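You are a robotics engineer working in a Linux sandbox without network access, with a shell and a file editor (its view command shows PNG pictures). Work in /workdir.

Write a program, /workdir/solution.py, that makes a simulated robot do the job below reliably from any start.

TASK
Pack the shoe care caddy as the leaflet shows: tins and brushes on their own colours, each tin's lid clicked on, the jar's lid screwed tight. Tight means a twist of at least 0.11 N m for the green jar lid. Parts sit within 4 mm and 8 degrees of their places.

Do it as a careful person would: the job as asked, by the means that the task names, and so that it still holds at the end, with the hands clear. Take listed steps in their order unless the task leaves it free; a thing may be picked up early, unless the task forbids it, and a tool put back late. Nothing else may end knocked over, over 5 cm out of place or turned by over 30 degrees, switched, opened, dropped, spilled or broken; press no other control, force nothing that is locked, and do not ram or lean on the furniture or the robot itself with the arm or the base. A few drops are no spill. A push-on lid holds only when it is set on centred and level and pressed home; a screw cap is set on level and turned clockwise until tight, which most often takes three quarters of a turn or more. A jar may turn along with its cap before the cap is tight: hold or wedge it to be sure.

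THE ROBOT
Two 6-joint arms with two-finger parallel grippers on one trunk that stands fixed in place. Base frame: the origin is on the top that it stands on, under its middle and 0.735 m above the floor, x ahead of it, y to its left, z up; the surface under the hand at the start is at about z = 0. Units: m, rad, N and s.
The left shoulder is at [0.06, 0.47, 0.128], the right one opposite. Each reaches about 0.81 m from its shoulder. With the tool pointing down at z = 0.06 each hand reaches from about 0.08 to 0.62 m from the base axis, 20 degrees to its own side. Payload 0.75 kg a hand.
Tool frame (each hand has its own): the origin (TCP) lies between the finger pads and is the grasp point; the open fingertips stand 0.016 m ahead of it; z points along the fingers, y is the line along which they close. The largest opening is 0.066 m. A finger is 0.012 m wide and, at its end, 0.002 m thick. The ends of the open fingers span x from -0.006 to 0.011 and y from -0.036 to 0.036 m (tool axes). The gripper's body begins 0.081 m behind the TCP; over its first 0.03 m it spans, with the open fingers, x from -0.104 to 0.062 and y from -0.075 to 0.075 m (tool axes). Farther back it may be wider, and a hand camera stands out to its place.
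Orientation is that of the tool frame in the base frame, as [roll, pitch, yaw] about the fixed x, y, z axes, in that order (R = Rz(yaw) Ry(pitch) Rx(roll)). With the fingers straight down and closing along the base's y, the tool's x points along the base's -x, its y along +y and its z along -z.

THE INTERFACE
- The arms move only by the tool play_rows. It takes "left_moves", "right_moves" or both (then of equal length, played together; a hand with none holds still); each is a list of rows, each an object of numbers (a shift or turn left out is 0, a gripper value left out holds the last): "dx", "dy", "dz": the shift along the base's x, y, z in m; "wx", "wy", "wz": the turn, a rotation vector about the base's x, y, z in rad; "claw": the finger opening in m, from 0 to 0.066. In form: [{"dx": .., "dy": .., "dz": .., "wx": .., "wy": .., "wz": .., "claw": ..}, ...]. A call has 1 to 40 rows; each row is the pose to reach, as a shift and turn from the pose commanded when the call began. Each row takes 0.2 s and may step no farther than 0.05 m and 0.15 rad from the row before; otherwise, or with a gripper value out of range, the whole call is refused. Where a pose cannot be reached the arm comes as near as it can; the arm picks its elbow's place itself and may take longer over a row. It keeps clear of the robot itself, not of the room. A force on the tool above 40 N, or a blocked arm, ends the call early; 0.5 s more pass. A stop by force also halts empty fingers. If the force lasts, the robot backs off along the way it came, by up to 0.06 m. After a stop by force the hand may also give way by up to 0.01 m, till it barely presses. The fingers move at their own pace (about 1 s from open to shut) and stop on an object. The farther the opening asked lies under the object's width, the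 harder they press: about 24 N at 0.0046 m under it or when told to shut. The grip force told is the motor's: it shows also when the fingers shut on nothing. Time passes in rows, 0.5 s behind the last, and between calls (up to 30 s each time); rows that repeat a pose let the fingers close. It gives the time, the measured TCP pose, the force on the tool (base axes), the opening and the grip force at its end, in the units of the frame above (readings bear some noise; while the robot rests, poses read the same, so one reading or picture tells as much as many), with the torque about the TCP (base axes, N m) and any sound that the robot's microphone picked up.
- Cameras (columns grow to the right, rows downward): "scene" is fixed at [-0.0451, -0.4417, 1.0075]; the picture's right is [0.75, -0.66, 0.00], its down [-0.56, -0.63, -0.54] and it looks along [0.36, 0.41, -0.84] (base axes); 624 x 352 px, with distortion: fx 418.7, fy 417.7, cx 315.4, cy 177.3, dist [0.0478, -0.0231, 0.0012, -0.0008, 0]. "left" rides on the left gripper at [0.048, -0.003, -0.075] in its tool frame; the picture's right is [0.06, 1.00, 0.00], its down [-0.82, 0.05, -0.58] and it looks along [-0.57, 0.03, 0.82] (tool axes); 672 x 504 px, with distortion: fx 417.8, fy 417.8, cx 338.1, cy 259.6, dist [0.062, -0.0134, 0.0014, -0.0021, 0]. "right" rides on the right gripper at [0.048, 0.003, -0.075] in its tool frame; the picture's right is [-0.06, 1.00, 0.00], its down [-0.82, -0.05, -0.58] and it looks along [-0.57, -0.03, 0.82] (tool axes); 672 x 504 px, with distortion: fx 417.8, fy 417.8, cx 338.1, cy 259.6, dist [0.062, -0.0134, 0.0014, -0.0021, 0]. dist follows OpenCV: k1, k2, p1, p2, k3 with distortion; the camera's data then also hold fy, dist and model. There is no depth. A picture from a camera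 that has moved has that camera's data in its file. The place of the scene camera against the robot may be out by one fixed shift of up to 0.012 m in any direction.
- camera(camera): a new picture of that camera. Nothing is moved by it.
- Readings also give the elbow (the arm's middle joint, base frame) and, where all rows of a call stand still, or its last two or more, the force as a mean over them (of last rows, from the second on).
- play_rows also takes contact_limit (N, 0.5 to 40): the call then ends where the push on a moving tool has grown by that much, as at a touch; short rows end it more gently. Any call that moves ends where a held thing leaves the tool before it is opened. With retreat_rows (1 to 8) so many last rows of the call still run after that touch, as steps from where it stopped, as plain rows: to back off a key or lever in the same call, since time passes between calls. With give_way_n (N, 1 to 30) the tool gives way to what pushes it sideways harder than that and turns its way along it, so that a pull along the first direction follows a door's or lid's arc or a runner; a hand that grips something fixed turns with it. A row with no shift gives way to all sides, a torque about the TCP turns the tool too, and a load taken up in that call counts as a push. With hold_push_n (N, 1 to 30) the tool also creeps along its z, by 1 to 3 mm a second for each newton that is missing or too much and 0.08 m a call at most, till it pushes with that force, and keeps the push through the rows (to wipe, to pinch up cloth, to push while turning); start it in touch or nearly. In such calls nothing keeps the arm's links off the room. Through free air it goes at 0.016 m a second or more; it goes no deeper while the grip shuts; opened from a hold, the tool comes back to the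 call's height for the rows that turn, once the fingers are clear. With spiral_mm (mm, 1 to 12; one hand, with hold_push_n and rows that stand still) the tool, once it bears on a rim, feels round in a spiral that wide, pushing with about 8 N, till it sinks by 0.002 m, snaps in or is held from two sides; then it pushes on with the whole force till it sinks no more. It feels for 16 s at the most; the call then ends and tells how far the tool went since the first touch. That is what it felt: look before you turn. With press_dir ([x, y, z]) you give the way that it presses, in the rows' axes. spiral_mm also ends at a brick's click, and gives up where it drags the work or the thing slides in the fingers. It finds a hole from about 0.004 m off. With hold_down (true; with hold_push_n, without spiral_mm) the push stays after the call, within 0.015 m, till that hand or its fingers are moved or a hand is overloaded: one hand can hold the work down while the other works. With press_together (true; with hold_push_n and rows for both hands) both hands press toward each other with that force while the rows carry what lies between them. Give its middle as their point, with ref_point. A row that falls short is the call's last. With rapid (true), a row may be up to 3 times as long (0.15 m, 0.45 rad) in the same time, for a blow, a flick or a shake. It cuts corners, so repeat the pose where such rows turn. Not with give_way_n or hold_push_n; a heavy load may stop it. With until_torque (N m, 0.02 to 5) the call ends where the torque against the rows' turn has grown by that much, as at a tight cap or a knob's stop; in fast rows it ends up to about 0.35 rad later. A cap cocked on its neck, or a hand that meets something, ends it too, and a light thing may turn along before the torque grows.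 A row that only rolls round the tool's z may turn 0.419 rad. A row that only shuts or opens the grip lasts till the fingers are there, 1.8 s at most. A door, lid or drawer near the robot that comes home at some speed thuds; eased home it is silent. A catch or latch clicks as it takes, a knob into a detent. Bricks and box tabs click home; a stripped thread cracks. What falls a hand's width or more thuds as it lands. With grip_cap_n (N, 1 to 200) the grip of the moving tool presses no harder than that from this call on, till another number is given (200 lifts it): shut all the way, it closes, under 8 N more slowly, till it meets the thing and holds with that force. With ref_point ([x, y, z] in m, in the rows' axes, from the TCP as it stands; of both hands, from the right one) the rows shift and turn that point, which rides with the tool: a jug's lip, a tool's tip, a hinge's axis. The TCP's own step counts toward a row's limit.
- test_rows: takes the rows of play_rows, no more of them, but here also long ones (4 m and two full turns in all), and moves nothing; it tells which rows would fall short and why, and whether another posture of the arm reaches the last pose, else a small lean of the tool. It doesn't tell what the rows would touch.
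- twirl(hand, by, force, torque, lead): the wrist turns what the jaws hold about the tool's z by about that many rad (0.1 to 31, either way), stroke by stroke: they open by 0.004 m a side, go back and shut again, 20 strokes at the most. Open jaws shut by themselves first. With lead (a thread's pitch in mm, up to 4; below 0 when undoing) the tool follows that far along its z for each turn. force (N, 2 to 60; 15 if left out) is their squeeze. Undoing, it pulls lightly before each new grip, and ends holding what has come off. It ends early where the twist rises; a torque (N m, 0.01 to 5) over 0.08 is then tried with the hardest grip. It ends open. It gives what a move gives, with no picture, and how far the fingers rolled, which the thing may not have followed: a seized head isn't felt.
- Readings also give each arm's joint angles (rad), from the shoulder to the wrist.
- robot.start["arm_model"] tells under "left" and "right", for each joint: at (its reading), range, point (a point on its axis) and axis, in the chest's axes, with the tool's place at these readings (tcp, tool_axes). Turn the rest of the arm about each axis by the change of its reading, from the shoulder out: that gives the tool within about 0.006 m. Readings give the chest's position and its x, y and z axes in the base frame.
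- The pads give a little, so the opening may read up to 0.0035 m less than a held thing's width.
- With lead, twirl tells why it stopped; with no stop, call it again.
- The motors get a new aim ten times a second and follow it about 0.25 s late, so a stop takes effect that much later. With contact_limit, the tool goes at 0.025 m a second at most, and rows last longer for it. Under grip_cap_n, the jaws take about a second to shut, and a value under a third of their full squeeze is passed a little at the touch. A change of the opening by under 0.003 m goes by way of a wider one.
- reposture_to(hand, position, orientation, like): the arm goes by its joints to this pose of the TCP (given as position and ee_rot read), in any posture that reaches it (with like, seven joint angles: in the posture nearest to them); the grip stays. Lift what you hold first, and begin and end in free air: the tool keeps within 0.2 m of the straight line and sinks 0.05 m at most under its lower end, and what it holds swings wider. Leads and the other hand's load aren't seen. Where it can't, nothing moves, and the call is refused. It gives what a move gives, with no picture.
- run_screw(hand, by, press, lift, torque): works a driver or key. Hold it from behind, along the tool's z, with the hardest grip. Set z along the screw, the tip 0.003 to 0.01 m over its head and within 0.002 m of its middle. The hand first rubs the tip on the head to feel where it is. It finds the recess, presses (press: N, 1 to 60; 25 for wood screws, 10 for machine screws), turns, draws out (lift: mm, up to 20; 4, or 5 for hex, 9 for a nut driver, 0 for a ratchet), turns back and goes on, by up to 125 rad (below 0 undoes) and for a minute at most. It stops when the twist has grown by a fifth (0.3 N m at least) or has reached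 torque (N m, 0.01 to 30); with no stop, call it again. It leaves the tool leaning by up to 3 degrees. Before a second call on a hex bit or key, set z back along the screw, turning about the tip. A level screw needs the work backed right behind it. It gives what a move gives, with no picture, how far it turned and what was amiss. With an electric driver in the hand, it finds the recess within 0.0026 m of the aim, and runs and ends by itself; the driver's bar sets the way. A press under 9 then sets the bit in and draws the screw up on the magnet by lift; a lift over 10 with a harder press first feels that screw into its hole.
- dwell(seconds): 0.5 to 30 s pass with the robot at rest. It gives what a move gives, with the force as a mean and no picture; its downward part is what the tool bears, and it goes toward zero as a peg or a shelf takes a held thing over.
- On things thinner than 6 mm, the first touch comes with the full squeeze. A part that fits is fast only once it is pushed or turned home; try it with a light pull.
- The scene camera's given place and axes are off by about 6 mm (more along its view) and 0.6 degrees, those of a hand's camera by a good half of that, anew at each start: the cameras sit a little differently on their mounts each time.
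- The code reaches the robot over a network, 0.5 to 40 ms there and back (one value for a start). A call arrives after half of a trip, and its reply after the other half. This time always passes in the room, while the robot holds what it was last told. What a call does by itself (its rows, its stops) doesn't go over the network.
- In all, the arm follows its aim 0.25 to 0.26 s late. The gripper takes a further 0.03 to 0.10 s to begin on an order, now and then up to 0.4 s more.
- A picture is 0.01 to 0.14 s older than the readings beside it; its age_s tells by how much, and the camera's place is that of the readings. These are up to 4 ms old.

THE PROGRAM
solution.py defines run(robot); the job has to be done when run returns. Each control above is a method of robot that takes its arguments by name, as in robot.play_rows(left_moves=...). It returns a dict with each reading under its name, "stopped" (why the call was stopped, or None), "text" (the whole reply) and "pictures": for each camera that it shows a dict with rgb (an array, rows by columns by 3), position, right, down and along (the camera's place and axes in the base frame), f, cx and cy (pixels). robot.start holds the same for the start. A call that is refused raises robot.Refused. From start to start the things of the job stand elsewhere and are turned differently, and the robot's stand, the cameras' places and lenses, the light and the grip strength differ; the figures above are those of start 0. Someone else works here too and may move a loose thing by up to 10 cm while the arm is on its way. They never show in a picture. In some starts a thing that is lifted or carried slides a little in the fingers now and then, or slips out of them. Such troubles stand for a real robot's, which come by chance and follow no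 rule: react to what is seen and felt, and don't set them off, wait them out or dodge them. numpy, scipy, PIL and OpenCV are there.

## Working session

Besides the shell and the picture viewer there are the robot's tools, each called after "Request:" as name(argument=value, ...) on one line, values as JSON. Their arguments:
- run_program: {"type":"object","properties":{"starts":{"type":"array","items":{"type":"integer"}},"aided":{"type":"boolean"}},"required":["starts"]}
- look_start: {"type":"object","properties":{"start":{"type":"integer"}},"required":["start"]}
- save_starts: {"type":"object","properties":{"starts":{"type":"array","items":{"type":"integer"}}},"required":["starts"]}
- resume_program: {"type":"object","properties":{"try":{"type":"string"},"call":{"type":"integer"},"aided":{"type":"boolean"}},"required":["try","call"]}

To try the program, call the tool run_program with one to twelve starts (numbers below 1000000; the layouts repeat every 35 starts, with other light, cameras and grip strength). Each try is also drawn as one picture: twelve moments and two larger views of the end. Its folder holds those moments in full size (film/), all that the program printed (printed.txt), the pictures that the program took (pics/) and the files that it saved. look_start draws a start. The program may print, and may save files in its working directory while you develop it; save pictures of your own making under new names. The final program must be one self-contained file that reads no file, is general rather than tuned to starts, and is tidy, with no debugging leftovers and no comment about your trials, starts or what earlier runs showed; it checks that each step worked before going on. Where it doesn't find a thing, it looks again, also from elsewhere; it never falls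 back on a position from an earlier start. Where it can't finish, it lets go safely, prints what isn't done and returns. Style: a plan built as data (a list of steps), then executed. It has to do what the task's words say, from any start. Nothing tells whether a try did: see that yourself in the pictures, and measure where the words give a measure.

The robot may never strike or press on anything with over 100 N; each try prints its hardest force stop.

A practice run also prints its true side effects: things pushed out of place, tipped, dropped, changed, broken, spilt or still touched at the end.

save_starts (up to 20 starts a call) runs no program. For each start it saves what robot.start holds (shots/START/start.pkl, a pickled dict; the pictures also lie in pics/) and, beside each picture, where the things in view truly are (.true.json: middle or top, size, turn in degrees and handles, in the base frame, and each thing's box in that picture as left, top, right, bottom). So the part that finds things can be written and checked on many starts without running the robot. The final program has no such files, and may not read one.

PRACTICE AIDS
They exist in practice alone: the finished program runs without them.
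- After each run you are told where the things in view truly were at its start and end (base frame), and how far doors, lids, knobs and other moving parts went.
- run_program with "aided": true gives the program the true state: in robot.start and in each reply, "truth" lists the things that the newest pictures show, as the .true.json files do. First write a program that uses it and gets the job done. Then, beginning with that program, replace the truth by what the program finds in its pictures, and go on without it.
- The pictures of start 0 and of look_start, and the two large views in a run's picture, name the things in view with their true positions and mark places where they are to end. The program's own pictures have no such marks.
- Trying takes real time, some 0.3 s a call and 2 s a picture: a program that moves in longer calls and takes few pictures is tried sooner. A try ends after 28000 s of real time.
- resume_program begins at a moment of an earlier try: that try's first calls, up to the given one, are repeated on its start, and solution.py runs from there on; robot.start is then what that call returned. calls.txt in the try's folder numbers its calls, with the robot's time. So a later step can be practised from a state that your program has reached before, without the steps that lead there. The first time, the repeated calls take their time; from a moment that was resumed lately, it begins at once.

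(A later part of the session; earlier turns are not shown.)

```bash
cd /workdir && cat build.sh && wc -l src/*.py dev0.py solution.py && cat dev0.py && grep -n "note(" src/*.py | wc -l
```

```text
#!/bin/bash
# usage: build.sh [extra files]  -> lib.py (sources only) and solution.py (sources + extras)
cd /workdir
: > lib.py
for f in src/*.py; do cat $f >> lib.py; printf '\n\n' >> lib.py; done
if [ $# -gt 0 ]; then cat lib.py "$@" > solution.py; fi
    89 src/a_math.py
   256 src/b_arm.py
    32 src/c00_paints.py
   129 src/c0_shapes.py
   127 src/c1_room.py
   191 src/d_models.py
   280 src/e_vision.py
   202 src/f_find.py
   291 src/g_cell.py
   348 src/h_pack.py
   239 src/i_job.py
    91 dev0.py
  2297 solution.py
  4572 total
# ---- dev only
import sys,pickle,time,traceback; sys.path.insert(0,'/workdir')
np.set_printoptions(linewidth=200,suppress=True,precision=1)
LOG=open('notes.txt','w',buffering=1); DEV={'n':0,'calls':0,'t':0,'truth':{}}
def say(*a): print('%4d %5.0f'%(DEV['calls'],DEV['t']),*[('%.2f'%x if isinstance(x,(float,np.floating)) else x) for x in a],file=LOG)
TN={'first dauber':'dauber brush','second dauber':'dauber brush','horn':'pocket horn','eraser':'suede eraser','stick':'proofing stick','black brush':'black travel brush','beige brush':'beige travel brush','jar':'shoe cream jar','jar lid':'green jar lid','block':'drying block'}
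for c in('red','blue','yellow'): TN[c+' tin']=c+' wax tin'; TN[c+' lid']=c+' wax lid'
def offset():
    L,R=DEV['cell'].arms; off=(L.shoulder-L.model.base+R.shoulder-R.model.base)/2
    return np.array([min((.358,.308),key=lambda x:abs(x-off[0])),min((.042,-.008),key=lambda x:abs(x-off[1])),0])
def vs_truth(thing,frame):
    mid=carry(frame,thing.shape.middle[None])[0]; c=[t for t in DEV.get('last_truth') or [] if t['name']==TN[thing.name]]
    if not c: return ''
    t=min(c,key=lambda t:size(np.array(t['centre'])-offset()-mid))
    return 'err %s tilt %.0f/%d'%((mid-np.array(t['centre'])+offset())*1e3,np.arccos(frame[2,2].clip(-1,1))/DEG,t['tilt'])
def note(tag,*a):
    if a and isinstance(a[0],Thing) and len(a)==3:
      thing,seen,before=a
      for view in seen.views[:1 if tag=='review' else 2]:
        DEV['n']+=1; im=view.rgb[...,::-1].copy()
        oth=DEV['cell'].screens(thing)
        for u in view.contour(thing.shape,seen.frame,oth)[1]: cv2.circle(im,tuple(np.rint(u*8).astype(int).tolist()),6,(0,255,0),-1,cv2.LINE_AA,3)
        for u in view.contour(CADDY,np.eye(4),[(thing.shape,seen.frame)]+oth[2:])[1]: cv2.circle(im,tuple(np.rint(u*8).astype(int).tolist()),6,(255,255,0),-1,cv2.LINE_AA,3)
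        cv2.imwrite('p%03d.jpg'%DEV['n'],im[::-1,::-1])
        pickle.dump(dict(png=cv2.imencode('.jpg',view.rgb,[1,97,cv2.IMWRITE_JPEG_SAMPLING_FACTOR,cv2.IMWRITE_JPEG_SAMPLING_FACTOR_444])[1].tobytes(),n=DEV['n'],tag=tag,name=thing.name,eye=view.eye,focus=view.focus,centre=view.centre,free=np.packbits(view.free),frame=seen.frame,before=before,tool=view.arm.tool(),gain=view.arm.gain,opening=view.arm.opening,cad=view.share,truth=DEV.get('last_truth'),off=offset(),others=[(t.name,t.frame) for t in DEV['cell'].things if t.frame is not None and t is not thing]),open('views.pkl','ab'))
        say('   ',tag,'p%d'%DEV['n'],thing.name,'cad',view.share,'sh',seen.share,'od',seen.odds,'move',twist_between(before,seen.frame)*1e3,vs_truth(thing,seen.frame))
    elif tag=='packer':
        DEV['cell']=a[0]
        if DEV.get('state'): restore(a[0],DEV['state'])
    elif tag=='STEP':
        say(tag,*a); keep(DEV['cell'])
        if a[1] in CFG.get('stop_at',()) or DEV['calls']>DEV.get('first',0)+CFG.get('calls',1e9): raise Trouble('dev stop')
    elif tag=='found':
        say('found; cpu',time.process_time())
        for t in DEV['cell'].things: say('  ',t.name,None if t.frame is None else at(t.frame)*1e3,'' if t.frame is None else vs_truth(t,t.frame))
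    else: say(tag,*a)
CFG=eval(open('/workdir/dev.cfg').read())
def keep(C):
    pickle.dump(dict(calls=DEV['calls'],n=DEV['n'],bare=C.landmark is not CADDY,shunned=[(a.side,t) for a,t in C.shunned],things=[(t.frame,t.last_seen,t.packed,t.fast) for t in C.things],
      arms=[dict(slack=a.slack,drift=a.drift,gain=a.gain,model=a.model.__dict__,reply={k:v for k,v in a.reply.items() if k not in('pictures','truth')}) for a in C.arms]),open('state%d.pkl'%DEV['calls'],'wb'))
def restore(C,S):
    DEV['calls']=DEV['first']=S['calls']; DEV['n']=S['n']; C.landmark=BARE_CADDY if S['bare'] else CADDY; C.shunned=[(C.arms[s=='right'],t) for s,t in S['shunned']]
    for t,v in zip(C.things,S['things']): t.frame,t.last_seen,t.packed,t.fast=v
    for a,v in zip(C.arms,S['arms']): a.model.__dict__.update(v.pop('model')); a.__dict__.update(v)
    C.survey=lambda:[]; C.stranded=lambda order:[]; loc=C.locate
    def first(*a): C.locate=loc
    C.locate=first
DICE=np.random.default_rng(); _travel=Cell.travel
def travel(self,arm,goal,claw=None):
    t=arm.held; p=CFG.get('drop',{}); done=DEV.setdefault('dropped',[])
    if t is not None and t.name not in done and DICE.random()<p.get(t.name,p.get('any',0)):
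        path=self.route(arm,goal,self.hand(arm,arm.opening)) if np.isfinite(goal).all() else None
        if path is not None:
            done.append(t.name); k=int(DICE.random()**1.5*.8*len(path))+1; arm.follow(path[:k],rest=0); say('INJECT',t.name,at(arm.tool()@arm.grip)*1e3)
            arm.claw(min(arm.opening+DICE.uniform(.004,.008),WIDE)); arm.claw(0); raise Trouble('the held thing left the tool (injected)')
    _travel(self,arm,goal,claw)
Cell.travel=travel
_place=Packer.place
def place(self,thing):
    done=DEV.setdefault('turned',[])
    if thing.name in CFG.get('overturn',()) and thing.name not in done:
        done.append(thing.name); self.find(thing); say('OVERTURN',thing.name)
        if thing.under is not None: thing.frame=thing.frame@flipped(X,thing.shape.middle[2]/MM)
        else:
            k=thing.kind; pick=k.usual|True; tips=shifted(self.spots(thing,at(thing.frame),[about(Y,130*DEG),about(Y,140*DEG)]),8*MM*Z)
            (take,),(tools,)=self.prices(thing,thing.frame[None],LIFT,pick); c=self.prices(thing,tips,LIFT,pick,LEAVING)[0]+take; i,g=np.unravel_index(c.argmin(),c.shape)
            if np.isfinite(c.min()): self.move(thing,(self.arms[g//len(pick)],k.widths[g%len(pick)],tools[g],tips[i],c.min()))
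    _place(self,thing)
Packer.place=place
if CFG.get('only'): PLAN=[s for s in PLAN if s[1] in CFG['only']]
class Watched:
    def __init__(s,robot): s.r=robot; s.start=robot.start; s.Refused=robot.Refused; s.log=open('log.pkl','ab')
    def __getattr__(s,name):
        def call(**kw):
            if DEV['calls']>DEV.get('most',1300): raise SystemError('too many calls')
            r=getattr(s.r,name)(**kw); DEV['calls']+=1; DEV['t']=r.get('t',DEV['t'])
            if r.get('truth') is not None and r.get('pictures'): DEV['last_truth']=r['truth']
            pickle.dump((name,kw,{k:v for k,v in r.items() if k not in('pictures','truth')}),s.log)
            if r.get('stopped'): say('  STOPPED',r['stopped'][:110])
            if r.get('heard'): say('  SOUND',r['heard'])
            return r
        return call
_run=run
def run(robot):
    W=Watched(robot)
    if len(robot.start.get('pictures') or ())<3:
        W.start=dict(robot.start,arm_model=pickle.load(open('/workdir/shots/35/start.pkl','rb'))['arm_model'],pictures={s:robot.camera(camera=s)['pictures'][s] for s in('left','right')})
        if CFG.get('state'): DEV['state']=pickle.load(open('/workdir/runs/%s_start%s/state%s.pkl'%tuple(CFG['state'].split(':')),'rb'))
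    try: _run(W)
    except Exception: say(traceback.format_exc()); raise
    finally: say('END cpu',time.process_time())
16
```

```bash
cd /workdir && cat src/i_job.py
```

```text
# ---------------------------------------------------------------- the job

POKE = pose(np.array([2.8, 0, 28.7]) * MM, tool_axes())
TIGHT = 0.11
WRIST_FRICTION = 0.05
ATTEMPTS = 5
REVIEW = [(0, -60, 0.27, 25, 30), (30, -60, 0.27, 80, 35)]


class Packer(Handler):
    """The steps of the job."""

    def named(self, name):
        return next(thing for thing in self.things if thing.name == name)

    def find(self, thing):
        self.locate([thing])
        if thing.frame is None:
            raise Trouble(thing.name + ' is not to be found')
        thing.frame = squared(thing.kind, thing.frame)
        if thing.kind is HORN and (thing.frame[:3, 1] @ (Z - X)) * (thing.place[:3, 1] @ X) > 0:
            thing.place = thing.place @ HORN.flip  # its slot takes it either way; its upper side goes toward the robot

    def move(self, thing, leg):
        arm, width, tool, stop, cost = leg
        note('LEG', thing.name, arm.side, cost, 'from', at(thing.frame) * 1e3, 'z', tool[:3, 2] * 100, 'to', 'home' if stop is None else at(stop) * 1e3)
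        self.take(arm, thing, width, tool)
        self.set_down(arm, thing.entry if stop is None else stop)
        self.let_go(arm)
        if stop is None:
            self.confirm(thing)

    def confirm(self, thing):
        """Whether a thing is at home; if one close look says no, it is looked at from other sides."""
        if thing.frame is None or not self.at_home(thing):
            thing.lose()
            self.find(thing)
        thing.packed = self.at_home(thing)
        return thing.packed

    def set_aside(self, thing):
        leg = self.first_leg(thing, aside=True)
        if leg is None:
            raise Trouble(thing.name + ' cannot be set aside')
        self.move(thing, leg)

    def make_room(self, thing):
        """Finds the fewest near things that bar the way to this one, and sets one of them aside."""
        covered = [other.under for other in self.things if other.packed]
        others = [other for other in self.things[1:] if other.frame is not None and not other.fast and other not in covered + [thing]]
        others.sort(key=lambda other: min(size(at(other.frame) - at(frame)) for frame in (thing.frame, thing.home)))
        frames, barring = {other: other.frame for other in sorted(others[:7], key=lambda other: other.packed)}, []
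        for other in frames:
            other.frame = None
        freed = self.first_leg(thing) is not None
        for other in reversed(frames):
            other.frame = frames[other]
            if freed and self.first_leg(thing) is None:
                other.frame = None
                barring.append(other)
        for other in barring:
            other.frame = frames[other]
        for other in barring:
            if self.first_leg(other, aside=True) is not None:
                return self.set_aside(other)
        thing.lose()
        raise Trouble(thing.name + ' is out of reach')

    def stranded(self, order):
        """The things that are best set aside now, as those before them will stand in the way."""
        def cost(thing, aside):
            leg = self.first_leg(thing, aside) if thing.frame is not None else None
            return np.inf if leg is None else leg[-1]

        frames, later = [thing.frame for thing in order], []
        for thing in order:
            later.append(cost(thing, False))
            thing.frame = thing.home
        for thing, frame in zip(order, frames):
            thing.frame = frame
        return [thing for thing, worst in zip(order, later) if worst > 3 and cost(thing, True) + 1 < worst]

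    def place(self, thing):
        """Gets a thing to its place, by as many legs as it takes."""
        for _ in range(7):
            self.find(thing)
            thing.packed = self.at_home(thing)
            if thing.packed:
                return
            leg = self.first_leg(thing)
            if leg is None:
                self.make_room(thing)
            else:
                self.move(thing, leg)
        raise Trouble(thing.name + ' does not stay in its place')

    def reach(self, lid, grip, opening, wound=False):
        """Brings the arm that suits it best to a pose at a lid, if asked with the wrist wound back."""
        options = [self.costs(arm, lid, lid.frame[None], 0.02, grip[None], np.array([opening])) for arm in self.arms]
        arm, (cost, tools) = min(zip(self.arms, options), key=lambda option: option[1][0].min())
        if not np.isfinite(cost).all():
            raise Trouble(lid.name + ' is out of reach')
        tool = tools[0, 0]
        if wound:
            tool = tool @ pose(axes=about(Z, arm.limits[5, 0] + 0.3 - arm.solve(tool)[5]))
        self.approach(arm, lid, tool, opening)
        return arm

    def click(self, lid):
        """Presses a lid home with the shut fingertips."""
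        arm = self.reach(lid, POKE, 0.0)
        for force in (8, 14, 20):
            if 'snap' not in arm.sounds:
                arm.press(force)
                note('press', force, arm.sounds)
        self.withdraw(arm, lid)
        if not lid.fast:
            lid.lose()
            lid.fast = self.confirm(lid) and lid.frame[2, 3] < lid.home[2, 3] + 0.5 * MM
        if not lid.fast:
            raise Trouble(lid.name + ' has not clicked on')

    def screw(self, lid):
        """Turns a lid clockwise, stroke by stroke, until it is down on the jar and has taken the torque twice running."""
        grips, opening = lid.kind.grips[lid.kind.usual], gape(lid.kind.widths[0], TAKING)
        torque = 0
        for _ in range(6):
            lid.frame = pose(at(lid.frame))
            arm = self.reach(lid, grips[grips[:, 2, 2].argmin()], opening, wound=True)
            arm.claw(0, grip_cap_n=12)
            before, torque = torque, arm.twist(0.6 * MM, TIGHT + 2 * WRIST_FRICTION)
            note('twisted', arm.reply['stopped'], arm.q[5], '%.3f' % torque, arm.opening * 1e3, at(arm.tool()) * 1e3)
            arm.claw(opening, grip_cap_n=200)
            lid.frame = shifted(lid.frame, -min(2 * MM, lid.frame[2, 3] - lid.home[2, 3] + THREAD) * Z)
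            self.withdraw(arm, lid)
            if not self.confirm(lid):
                break
            lid.fast = min(before, torque) > TIGHT + WRIST_FRICTION and lid.home[2, 3] - lid.frame[2, 3] > THREAD - 2 * MM
            if lid.fast:
                return
        raise Trouble(lid.name + ' is not tight')

    def recover(self):
        """Frees the hands after a mishap: puts down what is held, else opens and backs off."""
        for arm in self.arms:
            thing = arm.held
            if thing is not None and arm.gripping:
                self.put_away(arm)
            elif thing is not None:
                arm.held, thing.last_seen = None, arm.tool() @ arm.grip
                arm.claw(gape(max(arm.width, arm.opening), LEAVING))
            if self.gaps(arm, arm.q, hand_balls(arm.opening)).min() < 0.012:
                self.glide(arm, arm.tool() @ pose(-0.03 * Z))

    def review(self):
        """Looks over the caddy; what is not seen in its place is no longer counted as packed."""
        views = self.tour(REVIEW)
        covered = [thing.under for thing in self.things if thing.packed]
        for thing in self.things:
            near = facing(views, thing.shape, thing.frame) if thing.packed and thing not in covered else []
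            if near:
                seen = Sighting(near, thing.shape, thing.frame, spread(2 * MM, 0.04), self.screens(thing))
                note('review', thing, seen, thing.frame)
                thing.frame = seen.frame
                if seen.share < 0.3 or not self.at_home(thing):
                    thing.lose()

    def done(self, action, name):
        thing = self.named(name)
        return thing.packed and (action == 'place' or thing.fast)

    def ready(self, action, name):
        thing = self.named(name)
        return thing.packed if action != 'place' else thing.under is None or thing.under.packed

    def attempt(self, action, *arguments):
        """Does something; if that goes wrong, frees the hands again. Returns whether it worked."""
        try:
            self.tried = []
            action(*arguments)
            return True
        except Trouble as trouble:
            note('TROUBLE', trouble)
        for _ in range(6):
            self.shunned, self.tried = self.shunned + self.tried, []
            try:
                self.recover()
                return False
            except Trouble as trouble:
                note('RECOVER FAILED', trouble)
        raise Trouble('a hand cannot be freed')

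    def execute(self, plan):
        order = [self.named(name) for action, name in plan if action == 'place']
        self.attempt(self.locate, self.things, self.survey())
        note('found')
        for thing in self.stranded(order):
            self.attempt(self.set_aside, thing)
        failures, reviewed = dict.fromkeys(plan, 0), False
        while True:
            steps = [step for step in plan if not self.done(*step) and self.ready(*step) and failures[step] < ATTEMPTS]
            if steps:
                action, name = steps[0]
                note('STEP', action, name)
                failures[action, name] += 0.5 if self.attempt(getattr(self, action), self.named(name)) else 1
                reviewed = False
            elif reviewed:
                break
            else:
                reviewed = True
                self.attempt(self.review)


# The leaflet's steps, in its order.
PLAN = [('place', 'first dauber'), ('place', 'second dauber'), ('place', 'horn'),
        ('place', 'eraser'), ('place', 'stick'),
        ('place', 'black brush'), ('place', 'beige brush'),
        ('place', 'red tin'), ('place', 'blue tin'), ('place', 'yellow tin'),
        ('place', 'red lid'), ('click', 'red lid'),
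        ('place', 'blue lid'), ('click', 'blue lid'),
        ('place', 'yellow lid'), ('click', 'yellow lid'),
        ('place', 'jar'), ('place', 'jar lid'), ('screw', 'jar lid')]


def run(robot):
    packer = Packer(robot)
    note('packer', packer)
    try:
        packer.execute(PLAN)
    except Trouble as trouble:
        print('Stopped:', trouble)
    for arm in packer.arms:
        try:
            packer.park(arm)
        except Trouble as trouble:
            print('The', arm.side, 'arm is not parked:', trouble)
    for step in PLAN:
        if not packer.done(*step):
            print('Not done:', *step)
```

```bash
cd /workdir && cat src/a_math.py src/b_arm.py src/c00_paints.py
```

```text
from itertools import product

import cv2
import numpy as np
from scipy.linalg import block_diag
from scipy.ndimage import gaussian_filter
from scipy.sparse.csgraph import dijkstra
from scipy.spatial import ConvexHull
from scipy.spatial.distance import cdist
from scipy.spatial.transform import Rotation

MM = 0.001
DEG = np.pi / 180
X, Y, Z = np.eye(3)


# ---------------------------------------------------------------- poses

def spin(vector):
    """Rotation matrices of rotation vectors."""
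    vector = np.asarray(vector, float)
    return Rotation.from_rotvec(vector.reshape(-1, 3)).as_matrix().reshape(vector.shape + (3,))


def unspin(matrix):
    """Rotation vectors of rotation matrices."""
    return Rotation.from_matrix(matrix.reshape(-1, 3, 3)).as_rotvec().reshape(matrix.shape[:-1])


def about(axis, angle):
    return spin(np.multiply.outer(angle, axis))


def pose(place=(0, 0, 0), axes=np.eye(3)):
    place, axes = np.asarray(place, float), np.asarray(axes)
    frame = np.zeros(np.broadcast_shapes(place.shape[:-1], axes.shape[:-2]) + (4, 4))
    frame[..., :3, :3], frame[..., :3, 3], frame[..., 3, 3] = axes, place, 1
    return frame


def at(frame):
    return frame[..., :3, 3]


def axes_of(frame):
    return frame[..., :3, :3]


def inverse(frame):
    back = np.swapaxes(axes_of(frame), -1, -2)
    return pose(-np.einsum('...ij,...j->...i', back, at(frame)), back)


def carry(frame, points):
    """Points given in a frame (or in many), seen from outside it."""
    return points @ np.swapaxes(axes_of(frame), -1, -2) + at(frame)[..., None, :]


def nudge(frame, twist):
    """The frame shifted by twist[:3] and turned about its own origin by twist[3:]."""
    twist = np.asarray(twist, float)
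    return pose(at(frame) + twist[..., :3], spin(twist[..., 3:]) @ axes_of(frame))


def twist_between(start, end):
    turn = axes_of(end) @ np.swapaxes(axes_of(start), -1, -2)
    return np.concatenate([at(end) - at(start), unspin(turn)], -1)


def shifted(frame, shift):
    return pose(at(frame) + shift, axes_of(frame))


def size(vector):
    return np.linalg.norm(vector, axis=-1)


def unit(vector):
    vector = np.asarray(vector, float)
    return vector / (size(vector)[..., None] + 1e-12)


def tool_axes(yaw=0.0, pitch=0.0, roll=0.0):
    """Fingers down, leaning by pitch toward the heading yaw, where the hand camera also looks."""
    return about(Z, yaw) @ about(-Y, pitch) @ about(X, roll) @ np.diag([-1.0, 1.0, -1.0])


def wrap(angle):
    return (angle + np.pi) % (2 * np.pi) - np.pi
# ---------------------------------------------------------------- arms

UPPER_ARM = np.array([0.06, 0.0, 0.3])
FOREARM, HAND = 0.3, 0.2
FLANGE = np.array([[0.0, 0.0, 1.0], [0.0, 1.0, 0.0], [-1.0, 0.0, 0.0]])
REAL_JOINTS = [0, 1, 3, 4, 5, 6]
COUNT = 0.00154
STIFFNESS = np.array([90.0, 300.0, 250.0, 80.0, 45.0, 12.0])
RUN_UP = np.array([8, 14, 12, 8, 8, 8]) * 1e-3
LEVERS = np.array([0.5, 0.5, 0.4, 0.22, 0.22, 0.12])
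WIDE = 0.066
CADDY_GUESS = np.array([0.33, 0.0, 0.0])


class Trouble(Exception):
    """A step did not go as meant; it may be tried anew."""


def chain(q):
    """Tool pose, elbow and wrist, all measured from the shoulder."""
    q = np.asarray(q)
    upper = about(Z, q[..., 0]) @ about(Y, q[..., 1])
    fore = upper @ about(Y, q[..., 2] - np.pi / 2)
    hand = fore @ about(X, q[..., 3]) @ about(Y, q[..., 4]) @ about(X, q[..., 5])
    elbow = upper @ UPPER_ARM
    wrist = elbow + FOREARM * fore[..., 0]
    return pose(wrist + HAND * hand[..., 0], hand @ FLANGE), elbow, wrist


def unchain(tool):
    """Elbow-up joint angles for tool poses measured from the shoulder; nan where out of reach."""
    wrist = at(tool) - HAND * tool[..., :3, 2]
    out, far, upper = np.hypot(wrist[..., 0], wrist[..., 1]), size(wrist), size(UPPER_ARM)
    kink = np.arctan2(UPPER_ARM[0], UPPER_ARM[2])
    cosine = (far ** 2 - upper ** 2 - FOREARM ** 2) / (2 * upper * FOREARM)
    bend = np.arccos(np.clip(cosine, -1, 1))
    waist = np.arctan2(wrist[..., 1], wrist[..., 0])
    lean = np.arctan2(out, wrist[..., 2]) - np.arctan2(FOREARM * np.sin(bend), upper + FOREARM * np.cos(bend))
    fore = about(Z, waist) @ about(Y, lean + bend - np.pi / 2)
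    m = np.swapaxes(fore, -1, -2) @ axes_of(tool) @ FLANGE.T
    q = np.stack([waist, lean - kink, bend + kink, np.arctan2(m[..., 1, 0], -m[..., 2, 0]),
                  np.arccos(np.clip(m[..., 0, 0], -1, 1)), np.arctan2(m[..., 0, 1], m[..., 0, 2])], -1)
    return np.where((np.abs(cosine) < 1)[..., None], q, np.nan)


def dead_band(q):
    """How far each motor's aim must lead before its joint slides; the shoulder's grows with its load."""
    return np.array([3.0, 3.0 + 40 * size(chain(q)[2][:2]), 6.0, 2.5, 3.0, 3.0]) * 1e-3


class ArmModel:
    """Where an arm's camera truly is at given joint readings, learnt from every sight of the caddy.

    Unknown are the six joints' zeros, the shoulder's place and the camera's seat on the hand.
    """

    def __init__(self, base, mount):
        self.first_base, self.first_mount, self.sights = base, mount, []
        self.prior = np.diag(np.r_[0.05, 0.03, 0.03, 0.06, 0.05, 0.06, 0.04, 0.04, 0.008,
                                   [0.004] * 3, [0.006] * 3] ** -2.0)
        self.errors, self.settled, self.doubt = np.zeros(15), np.zeros(15), np.linalg.inv(self.prior)

    @property
    def offsets(self):
        return self.errors[:6]

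    @property
    def base(self):
        return self.first_base + self.errors[6:9]

    @property
    def mount(self):
        return nudge(self.first_mount, self.errors[9:])

    def eyes(self, q):
        """For rows of readings: the camera's poses, their slopes by the unknowns, and their scatter."""
        errors = self.errors + np.vstack([np.zeros(15), 1e-5 * np.eye(15)])[:, None]
        eyes = shifted(chain(q + errors[..., :6])[0], self.first_base + errors[..., 6:9]) \
            @ nudge(self.first_mount, errors[..., 9:])
        slopes = np.moveaxis(twist_between(eyes[0], eyes[1:]), 0, -1) / 1e-5
        scatter = slopes[..., :6] @ np.swapaxes(slopes[..., :6], 1, 2) * (0.6 * COUNT) ** 2
        return eyes[0], slopes, scatter + spread(0.2 * MM, 5e-4)

    def expect(self, q):
        """The camera's pose at these readings, and the doubt about it."""
        (eye,), (slopes,), (scatter,) = self.eyes(q[None])
        return eye, slopes @ self.doubt @ slopes.T + scatter

    def learn(self, q, eye, known):
        self.sights.append((q, eye, known))
        q, seen, known = map(np.array, zip(*self.sights))
        for attempt in range(3):
            eyes, slopes, scatter = self.eyes(q)
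            misses = twist_between(eyes, seen)
            weights = np.linalg.solve(np.eye(6) + known @ scatter, known)
            if attempt:
                weights /= 1 + np.einsum('ni,nij,nj->n', misses, weights, misses)[:, None, None] / 20
            self.doubt = np.linalg.inv(self.prior + (np.swapaxes(slopes, 1, 2) @ weights @ slopes).sum(0))
            pull = np.einsum('nia,nij,nj->a', slopes, weights, misses)
            self.errors = self.errors + self.doubt @ (pull - self.prior @ (self.errors - self.settled))

    def loosen(self):
        """Allows for the caddy having slid and turned a little since the last sight of it."""
        slides = np.zeros((3, 15))
        slides[:, 6:9], slides[2, 0] = [0.4 * MM * X, 0.4 * MM * Y, 0.002 * np.cross(Z, self.base)], 0.002
        self.settled, self.sights, self.doubt = self.errors, [], self.doubt + slides.T @ slides
        self.prior = np.linalg.inv(self.doubt)


class Arm:
    """One arm. Angles are the read ones, mirrored for the left arm; poses are true ones, in the caddy's frame.

    The motors' friction gives each joint a dead band. Moves lead the aim by that band and
    then take it back, so that the joint lands on its mark and does not creep afterwards.
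    """

    def __init__(self, robot, side):
        model = robot.start['arm_model'][side]
        self.robot, self.side, self.reply = robot, side, robot.start
        self.mirror = np.array([-1, 1, 1, -1, 1, -1]) if side == 'left' else np.ones(6)
        self.limits = np.sort(np.array(model['range'])[REAL_JOINTS] * self.mirror[:, None], 1)
        self.shoulder = np.add(model['point'][1], robot.start['chest position'])
        self.slack = np.zeros(6)
        self.model = ArmModel(self.shoulder - CADDY_GUESS, self.read_mount())
        self.drift, self.gain = np.eye(4), None
        self.held, self.grip, self.width, self.sounds = None, np.eye(4), 0.0, ''
        self.rest = np.array([0.3, -0.15, 1.45, 0.0, 1.75, 0.0]) * [self.mirror[0], 1, 1, 1, 1, 1]

    def read_mount(self):
        read = pose(self.reply[self.side + '_position'],
                    Rotation.from_euler('xyz', self.reply[self.side + '_ee_rot']).as_matrix())
        return inverse(read) @ picture_pose(self.reply['pictures'][self.side])

    @property
    def q(self):
        return np.array(self.reply[self.side + '_joint angles'])[REAL_JOINTS] * self.mirror

    @property
    def opening(self):
        return self.reply[self.side + '_opening']

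    @property
    def parked(self):
        return size((self.q - self.rest) * LEVERS) < 0.075

    @property
    def gripping(self):
        return max(self.width - 0.006, 0.0005) < self.opening < self.width + 0.005

    def ask(self, control, **arguments):
        try:
            reply = getattr(self.robot, control)(**arguments)
        except self.robot.Refused as refusal:
            raise Trouble(str(refusal))
        self.sounds += str(reply.get('heard') or '')
        return reply

    def tool(self, q=None):
        q = self.q if q is None else q
        return self.drift @ shifted(chain(q + self.model.offsets)[0], self.model.base)

    def solve(self, tool):
        return unchain(shifted(inverse(self.drift) @ tool, -self.model.base)) - self.model.offsets

    def line(self, start, end, step):
        """Joint angles along the straight way between two tool poses."""
        twist = twist_between(start, end)
        count = int(max(size(twist[:3]), 0.15 * size(twist[3:])) / step) + 3
        return self.solve(nudge(start, np.outer(np.arange(1, count + 1) / count, twist)))

    def play(self, aims, claw=None, **options):
        """Sends joint aims as rows, in as many calls as it takes; returns why it stopped, if it did."""
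        frames = chain(np.vstack([self.q + self.slack, aims]))[0]
        rows = [frames[0]]
        for end in frames[1:]:
            start, twist = rows[-1], twist_between(rows[-1], end)
            count = int(max(size(twist[:3]) / 0.045, size(twist[3:]) / 0.14)) + 1
            rows += [nudge(start, twist * (i + 1) / count) for i in range(count)]
        while len(rows) > 1:
            twists = twist_between(rows[0], np.array(rows[1:41]))
            twists = twists[np.maximum.accumulate(size(twists[:, 3:])) < 2.95]
            rows = rows[len(twists):]
            moves = [dict(zip(('dx', 'dy', 'dz', 'wx', 'wy', 'wz'), map(float, twist))) for twist in twists]
            if claw is not None:
                moves = [dict(move, claw=float(claw)) for move in moves]
            self.reply = self.ask('play_rows', **{self.side + '_moves': moves}, **options)
            if self.reply['stopped']:
                return self.reply['stopped']
        return None

    def claw(self, opening, **options):
        self.reply = self.ask('play_rows', **{self.side + '_moves': [{'claw': float(opening)}] * 2}, **options)

    def follow(self, path, touching=False, rest=2, **options):
        """Runs along joint angles. When touching, what is left short stays on the books as a push."""
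        start, path = self.q, np.atleast_2d(path)
        mark, way, aims = start.copy(), np.zeros(6), []
        for q in path:
            moved = np.abs(q - mark) > 0.6 * COUNT
            way, mark = np.where(moved, np.sign(q - mark), way), np.where(moved, q, mark)
            aims.append(q + way * dead_band(q))
        stopped = self.play(aims + [aims[-1]] * rest + [path[-1]], **options)
        left = path[-1] - self.q
        slid = (way != 0) & (np.abs(self.q - start) > COUNT)
        self.slack = np.zeros(6) if stopped else left if touching else np.where(slid, 0, left - way * np.abs(left))
        return stopped

    def press(self, force):
        """Bears straight down with this force (N) by the spring of the joints, then eases off; returns why it stopped."""
        q = self.q
        levers = (at(self.tool(q + 1e-4 * np.eye(6))) - at(self.tool()))[:, 2] / 1e-4
        lead = -levers * force / STIFFNESS - np.sign(levers) * (np.abs(levers) > 0.1) * dead_band(q)
        stopped = self.play(q + np.outer([0.3, 0.5, 0.65, 0.8, 0.9, 1, 1, 1, 1, 0.6, 0.2, 0], lead))
        self.slack = np.zeros(6) if stopped else q - self.q
        return stopped

    def twist(self, sink, torque):
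        """Rolls the hand clockwise, sinking so far per rad. Where the torque rises, it creeps on till it bears that much.

        Returns the torque that it bore at rest, or 0 if the wrist came to its end.
        """
        roll, borne = np.eye(6)[5], 0.0
        angles = np.arange(0.1, self.limits[5, 1] - 0.45 - self.q[5], 0.1)
        path = self.solve(shifted(self.tool(), -sink * np.outer(angles, Z))) + np.outer(angles, roll)
        if self.follow(path, until_torque=0.8 * torque):
            for q in self.q + np.outer(np.arange(0.025, 0.41, 0.025), roll):
                self.follow(q, touching=True)
                borne = -np.dot(self.reply[self.side + '_moment'], chain(self.q)[0][:3, 2])
                note('   creep', self.q[5] * 1e3, q[5] * 1e3, '%.3f' % borne)
                if abs(borne) > torque:
                    break
        return abs(borne)


class Landing:
    """Approaches of one place, each with all joints sliding the same way. The arm's misses there are averaged out."""

    def __init__(self, arm, back):
        self.arm, self.back, self.way, self.aim, self.tries = arm, back, None, None, []

    def go(self, tool):
        arm = self.arm
        goal, top = arm.solve(np.array([tool, shifted(tool, self.back)]))
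        if not np.isfinite(goal + top).all():
            raise Trouble('out of reach')
        if self.way is None:
            self.way = np.where(goal - top > -0.002, 1, -1)
        misses = [aim - arm.solve(reached) for aim, reached in self.tries[-4:]]
        self.aim = goal + sum(misses) / max(len(misses), 1)
        run_up = self.way * np.maximum(np.abs(goal - top), RUN_UP)
        stopped = arm.follow(self.aim - np.outer([1, 1, 0.8, 0.6, 0.48, 0.38, 0.3, 0.22, 0.15, 0.1, 0.05, 0], run_up), True)
        if stopped:
            raise Trouble(stopped)

    def ended_at(self, tool):
        self.tries.append((self.aim, tool))
# ---------------------------------------------------------------- paints

GLINT = (205, 200, 190)

# Colour, scatter of its brightness, depth of its shadows, gloss and scatter of its hue.
PAINTS = {
    'any': ((185, 172, 148), 0.15, 0.45, 0.02, 0.08),
    'table': ((216, 203, 173), 0.08, 0.1, 0.008, 0.015),
    'mat': ((138, 149, 148), 0.06, 0.1, 0.001, 0.015),
    'wood': ((163, 112, 71), 0.08, 0.14, 0.003, 0.015),
    'hole': ((58, 35, 16), 0.27, 0.13, 0.001, 0.02),
    'red': ((162, 62, 50), 0.1, 0.15, 0.012, 0.035),
    'blue': ((65, 88, 125), 0.1, 0.17, 0.02, 0.025),
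    'yellow': ((212, 165, 52), 0.1, 0.12, 0.015, 0.03),
    'black': ((82, 77, 67), 0.3, 0.1, 0.01, 0.015),
    'cream': ((206, 189, 151), 0.06, 0.08, 0.008, 0.015),
    'red wax': ((112, 66, 53), 0.08, 0.04, 0.006, 0.02),
    'blue wax': ((75, 72, 75), 0.08, 0.04, 0.006, 0.02),
    'yellow wax': ((187, 125, 62), 0.08, 0.04, 0.008, 0.02),
    'white': ((218, 206, 177), 0.1, 0.25, 0.008, 0.028),
    'green': ((72, 102, 70), 0.1, 0.12, 0.005, 0.035),
    'label': ((70, 88, 64), 0.22, 0.08, 0.05, 0.02),
    'teal': ((48, 108, 97), 0.3, 0.06, 0.004, 0.025),
    'purple': ((92, 60, 104), 0.3, 0.14, 0.012, 0.035),
    'grey': ((208, 194, 164), 0.1, 0.35, 0.005, 0.018),
    'beech': ((195, 149, 91), 0.08, 0.14, 0.004, 0.027),
    'bristle': ((88, 76, 62), 0.15, 0.1, 0.008, 0.015),
    'orange': ((188, 100, 50), 0.09, 0.08, 0.015, 0.035),
    'soot': ((28, 26, 21), 0.35, 0.15, 0.001, 0.02),
    'tufts': ((190, 177, 140), 0.06, 0.15, 0.004, 0.02),
    'tan': ((100, 86, 58), 0.4, 0.15, 0.004, 0.025),
}
```

```bash
cd /workdir && cat src/g_cell.py
```

```text
# ---------------------------------------------------------------- the work cell

# Sights for the right hand, mirrored for the left: x and y of the aim (mm), distance (m), heading and tilt (degrees).
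SURVEY = [(0, 0, 0.38, 20, 30), (0, 0, 0.33, 90, 30), (0, -80, 0.3, -20, 25), (0, -50, 0.3, 50, 50),
          (-120, -100, 0.3, 130, 25), (0, -200, 0.36, -70, 25), (130, -50, 0.3, 60, 25), (-110, -400, 0.37, 0, 10),
          (170, -400, 0.36, 0, 25), (-90, -420, 0.36, -115, 30), (-200, -120, 0.34, 40, 5), (120, -370, 0.33, -60, 20)]
SWEEP = [(x, y, 0.28, heading, 20) for x, heading in ((-280, 120), (-120, -90), (60, -40), (240, 0))
         for y in (-70, -260, -450) if x < 200 or y < -100]


class Cell:
    """The two arms, what is known of the room around them, and moving and looking in it."""

    def __init__(self, robot):
        self.robot = robot
        self.arms = [Arm(robot, side) for side in ('left', 'right')]
        self.things = parts_list()
        self.tried, self.shunned, self.landmark = [], [], CADDY

    def other(self, arm):
        return self.arms[arm is self.arms[0]]

    def furniture(self):
        feet = [arm.model.base * [1, 1, 0] for arm in self.arms]
        return [(shape, np.eye(4)) for shape in (TABLE, WALLS, LEAFLET, CADDY)] \
            + [(POLE, pose(np.mean(feet, 0) - 0.06 * X))] + [(PEDESTAL, pose(foot)) for foot in feet]

    def standing(self, without=None):
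        return [(thing.shape, thing.frame) for thing in self.things if thing.frame is not None and thing is not without]

    def screens(self, without=None):
        """What may hide a thing."""
        return [(LEAFLET, np.eye(4)), (CADDY, pose(-0.5 * MM * Z))] + self.standing(without)

    def missing(self):
        return [thing for thing in self.things if thing.frame is None and all(arm.held is not thing for arm in self.arms)]

    def fog(self):
        """The room in which loose things may stand unknown: round where they were seen or, if missing, anywhere."""
        loose = [thing for thing in self.things[1:] if thing.frame is not None and not thing.packed]
        bodies = [carry(thing.frame, thing.shape.corners) for thing in loose]
        return [(HAZE, pose(np.r_[body.mean(0)[:2], np.ptp(body[:, 2]) + MAT_TOP])) for body in bodies] \
            + [(FOG, pose((thing.shape.high[2] + MAT_TOP) * Z)) for thing in self.missing()]

    # ------------------------------------------------------------ moving

    def gaps(self, arm, q, hand, without=None, extra=(), parked=False):
        """Room left at each posture: to each body, to the other arm and to the robot's guard."""
        centres, radii = body_balls(arm, q, hand)
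        other = self.other(arm)
        other_centres, other_radii = body_balls(other, other.rest if parked else other.q, hand_balls(WIDE))
        return np.c_[gaps_to(self.furniture() + self.standing(without) + list(extra), centres, radii),
                     gap_between(centres, radii, other_centres[0], other_radii), guard_gap(q, hand)]

    def escape(self, arm, q, hand, dice):
        """Short steps from a posture that gain room first and height next, picked from random ones."""
        way = [q]
        for _ in range(9):
            steps = way[-1] + 0.02 * unit(dice.normal(size=(150, 6))) / LEVERS
            merit = 4 * self.gaps(arm, steps, hand).min(1) + at(arm.tool(steps))[:, 2] - 0.02 * strain(arm, steps)
            way.append(steps[merit.argmax()])
        return way

    def detours(self, arm, start, goal):
        """Postures between two others in which the held thing hangs low, here and there."""
        tools = arm.tool(np.linspace(start, goal, 5)[1:-1])
        tools = shifted(tools, -np.outer(foot_height(arm, tools), Z))
        shifts = np.array([[x, y, z] for x in (-0.24, -0.16, -0.08, 0) for y in (-0.07, 0, 0.07) for z in (0.06, 0.09, 0.13)])
        q = arm.solve(shifted(tools[:, None], shifts)).reshape(-1, 6)
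        return q[np.isfinite(strain(arm, q))]

    def route(self, arm, goal, hand):
        """A clear way by the joints to a posture: up, across above the fog, and down; None if there is none."""
        start, dice, fog = arm.q, np.random.default_rng(0), self.fog()
        needed = np.minimum(self.gaps(arm, [start, goal], hand) - 2 * MM, 0.02)

        def clear(path, high=False):
            past = np.minimum(stride(path[:, None], np.array([start, goal])), 0.1)
            least = np.minimum((needed + 0.15 * np.maximum(past - 0.02, 0)[..., None]).min(1), margin)
            above = gaps_to(fog if high else [], *body_balls(arm, path, hand)) > 0.01
            return above.all(1) & (self.gaps(arm, path, hand) >= least).all(1)

        def ways_out(q):
            tool = arm.tool(q)
            ways = [[q], [q, q - [0, 0.2, 0, 0, 0, 0]], [q, q - [0, 0.3, 0.25, 0, 0, 0]]]
            ways += [[q, *arm.line(tool, shifted(tool, rise * Z), 0.05)] for rise in (0.02, 0.04, 0.06, 0.08, 0.1, 0.15)]
            if margin < 0.018:
                way = self.escape(arm, q, hand, dice)
                ways += [way[:3], way[:5], way[:7], way]
            ways += [way + [end] for way in ways[::2] for end in (np.r_[q[0], arm.rest[1:]], arm.rest)]
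            return [way for way in ways if np.isfinite(strain(arm, np.array(way[1:]).reshape(-1, 6))).all()
                    and clear(through([q] + way, 0.01)).all()]

        for margin in (0.018, 0.015, 0.01, 0.005):
            ups, downs = ways_out(start), ways_out(goal)
            stops = np.array([way[-1] for way in ups + downs]).reshape(-1, 6)
            if arm.held and len(detours := self.detours(arm, start, goal)):
                stops = np.vstack([stops, detours[clear(detours, True)][:60]])
            # A graph of the stops, the start and the goal, whose runs are checked only once they lie on the best way.
            efforts, checked = np.pad(effort(arm, stops[:, None], stops), (0, 2)), set()
            for index, way in enumerate(ups + downs):
                link = (-2, index) if index < len(ups) else (index, -1)
                efforts[link] = effort(arm, np.array(way), np.array(way[1:] + way[-1:])).sum()
            direct = np.zeros(efforts.shape, bool)
            direct[:len(ups), len(ups):len(ups + downs)] = direct[-2] = direct[:, -1] = True
            while order := cheapest(efforts * (direct | (len(checked) < 400))):
                for link in set(zip(order, order[1:])) - checked:
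                    across = through(stops[list(link)], 0.012)
                    checked.add(link)
                    efforts[link] *= all(clear(part, len(across) > 3).all() for part in (across[::4], across))
                if all(efforts[link] for link in zip(order, order[1:])):
                    return through([*ups[order[0]], *stops[order], *downs[order[-1] - len(ups)][::-1]], 0.03)
        return None

    def hand(self, arm, opening=None):
        """Balls round the gripper and what it holds."""
        hand, thing = hand_balls(arm.opening if opening is None else opening), arm.held
        if thing is None:
            return hand
        points = carry(arm.grip, thing.shape.edges[::len(thing.shape.edges) // 80 + 1, :3])
        return np.vstack([hand, np.c_[points, np.full(len(points), MM)]])

    def travel(self, arm, goal, claw=None):
        path = self.route(arm, goal, self.hand(arm, max(claw or 0, arm.opening))) if np.isfinite(goal).all() else None
        if path is None:
            raise Trouble('no clear way')
        arm.drift = np.eye(4)
        stopped = arm.follow(path, claw=claw)
        if stopped:
            raise Trouble(stopped)

    def glide(self, arm, tool, step=6 * MM, **options):
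        """Moves the tool along a straight line, as far as the arm reaches."""
        path = arm.line(arm.tool(), tool, step)
        path = path[np.logical_and.accumulate(np.isfinite(path).all(1))]
        stopped = len(path) and arm.follow(path, **options)
        if stopped:
            raise Trouble(stopped)

    def park(self, arm):
        if not arm.parked:
            self.travel(arm, arm.rest)

    # ------------------------------------------------------------ looking

    def vantage(self, arm, target, distance, heading, tilt):
        """A free posture from which the hand camera sees the target about as wished; None if there is none."""
        grid = np.mgrid[-9:9, -2:3, -1:3].reshape(3, -1).T
        headings, tilts = (heading + 20 * grid[:, 0]) * DEG, (tilt + 10 * grid[:, 1]) * DEG
        ray = axes_of(arm.model.mount) @ unit([0, -0.12, 1])
        axes = tool_axes(headings, tilts - np.arctan2(-ray[0], ray[2]))
        offsets = at(arm.model.mount) + np.outer(distance + 0.04 * grid[:, 2], ray)
        q = arm.solve(pose(target - np.einsum('nij,nj->ni', axes, offsets), axes))
        cost = strain(arm, q) + grid ** 2 @ [0.25, 0.3, 0.3]
        order = np.argsort(cost)[:max(np.isfinite(cost).sum(), 1)]
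        extra = self.fog() if self.missing() else []
        free = order[self.gaps(arm, np.nan_to_num(q[order]), hand_balls(WIDE), extra=extra).min(1) > 0.02]
        return q[free[0]] if len(free) and np.isfinite(cost[free[0]]) else None

    def snap(self, arm):
        """Takes a picture, and learns from the caddy in it where the camera is."""
        picture = arm.ask('camera', camera=arm.side)['pictures'][arm.side]
        expected, doubt = arm.model.expect(arm.q)
        view = View(picture, expected)
        tool = expected @ inverse(arm.model.mount)
        other = self.other(arm)
        view.block(fingers(tool, arm.opening) + (fingers(other.tool(), other.opening) if other.held else []))
        if arm.gain is None:
            arm.gain = view.first_gain()
        view.read_colours(arm.gain)
        slopes = view.slopes(np.tile(view.rays(view.centre) * 0.3 + at(expected), (2, 1)), np.eye(2), at(expected))
        blur = np.sqrt(np.trace(slopes @ doubt @ slopes.T))
        others = self.standing() + ([(arm.held.shape, tool @ arm.grip)] if arm.held else [])
        coarse = blur > 4 and self.landmark is CADDY
        for attempt in range(4 if coarse else 1):
            frame = np.eye(4)
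            if coarse:
                frame = climb(lambda frames: colour_match(view, CADDY, frames, 1500)[0], frame, doubt * (1 + attempt),
                              at(expected), 12, 200)[1]
            frame, known, share, _ = fit_edges([view], self.landmark, frame, 2 * doubt + spread(0.4 * MM, 0.002), others,
                                               at(expected), (12, 8, 8, 5, 3, 2, 2)[int(blur < 2):])
            if share > (0.75 if coarse else 0.6):
                view.eye = inverse(frame) @ expected
                arm.model.learn(arm.q, view.eye, known)
                break
        view.arm, view.share = arm, share
        arm.drift = view.eye @ inverse(arm.model.expect(arm.q)[0])
        return view

    def touched(self):
        """A touch may slide the caddy on its mat, so from now on the mat is no guide to it."""
        self.landmark = BARE_CADDY
        for arm in self.arms:
            arm.model.loosen()

    def look(self, arm, without=None):
        """A view with all known things but one entered; those that have plainly left their place are given up."""
        view = self.snap(arm)
        searching = not (arm.held or without)
        view.furnish(self.furniture(), searching)
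        known = [thing for thing in self.things if thing.frame is not None and thing is not without]
        for thing in sorted(known, key=lambda thing: size(at(thing.frame) - at(view.eye))):
            odds, cells = colour_odds(view, thing.shape, thing.frame)
            if searching and not thing.packed and cells > 1.5e5 * thing.shape.reach ** 2 and odds < -0.8 * cells:
                thing.lose()
            else:
                view.expect(thing.shape, thing.frame)
        return view

    def visit(self, arm, *sight):
        """Takes a hand's camera to a sight (target, distance, heading, tilt); returns whether that could be done."""
        q = self.vantage(arm, *sight)
        if q is None or self.route(arm, q, hand_balls(WIDE)) is None:
            return False
        self.travel(arm, q, WIDE)
        return True

    def inspect(self, sights):
        """Views from these sights, each led by its arm, as far as they can be had."""
        views = []
        for arm, *sight in sights:
            self.park(self.other(arm))
            if self.visit(arm, *sight):
                views.append(self.look(arm))
        return views

    def tour(self, sights):
        return self.inspect([(arm, np.array([x, y * side, 30]) * MM, distance, heading * side, tilt)
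                             for arm, side in zip(self.arms, (-1, 1)) for x, y, distance, heading, tilt in sights])

    def around(self, place, distance, turns):
        """Views of a place from several sides, by the nearer arm."""
        arm = min(self.arms, key=lambda arm: size(place - arm.model.base))
        heading = np.arctan2(*(place - arm.model.base)[1::-1]) / DEG
        return self.inspect([(arm, place, distance, heading + turn, 25) for turn in turns])

    def survey(self):
        """Gets to know both arms and their cameras' colours, and takes first views of the whole table."""
        views = self.tour(SURVEY)
        for arm in self.arms:
            own = [view for view in views if view.arm is arm]
            if len(arm.model.sights) < 4:
                raise Trouble('the caddy is not in sight')
            arm.gain = matched_gain(own)
            for view in own:
                view.read_colours(arm.gain)
                view.furnish(self.furniture(), True)
        return views

    def roomy(self, kind, frame):
        """Whether a thing could lie so: over the table, and not inside the furniture."""
        middle = carry(frame, kind.shape.middle[None])
        heights = [shape.height(carry(inverse(place), middle))[0] for shape, place in self.furniture() if shape is not CADDY]
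        return TABLE.height(middle * [1, 1, 0] - 0.01 * Z)[0] < 0 < min(heights) and middle[0, 2] > floor_at(middle[0]) - 8 * MM

    def recognise(self, views, least, count):
        """Enters the missing things that the views bear out; returns the best doubtful sighting of each kind."""
        found = [(sighting, kind) for kind in dict.fromkeys(thing.kind for thing in self.missing())
                 for sighting in sightings(views, kind, self.screens(), count)]
        found += [(sighting, thing.kind) for thing in self.missing() if thing.last_seen is not None
                  for frame in (thing.last_seen, thing.home)[:1 + (size(at(thing.last_seen) - at(thing.home)) > 5 * MM)]
                  for sighting in sightings_near(views, thing.shape, frame, self.screens())]
        doubtful = {}
        for sighting, kind in sorted(found, key=lambda entry: -entry[0].merit):
            thing = next((thing for thing in self.missing() if thing.kind is kind), None)
            odds = sum(colour_odds(view, kind.shape, sighting.frame)[0] for view in sighting.views) / (sighting.cells + 30)
            if thing is None or odds < sighting.odds - 0.4 * abs(sighting.odds) - 0.01 or not self.roomy(kind, sighting.frame):
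                continue
            if sighting.merit < least:
                doubtful.setdefault(kind, sighting)
                continue
            thing.frame = sighting.frame
            for view in views:
                view.expect(thing.shape, thing.frame)
        return [sighting for kind, sighting in doubtful.items() if any(thing.kind is kind for thing in self.missing())]

    def locate(self, wanted, views=()):
        """Looks for missing things: where they last were, then all over the table, closer at each hint."""
        views = list(views)
        hints = [thing.last_seen for thing in wanted if thing.frame is None and thing.last_seen is not None]
        tours = [lambda: [view for hint in hints for view in self.around(at(hint) * [1, 1, 0], 0.3, (-50, 50))],
                 lambda: self.tour(SWEEP), lambda: self.tour(SURVEY)]
        for tour in tours:
            if all(thing.frame is not None for thing in wanted):
                return
            views += tour()
            self.recognise(views, 1.05, 3)
            for sighting in self.recognise(views, 0.9, 4):
                if sighting.merit > 0.4:
                    views += self.around(at(sighting.frame), 0.24, (-60, 40))
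            self.recognise(views, 0.6 if tour is tours[-1] else 0.75, 6)
```

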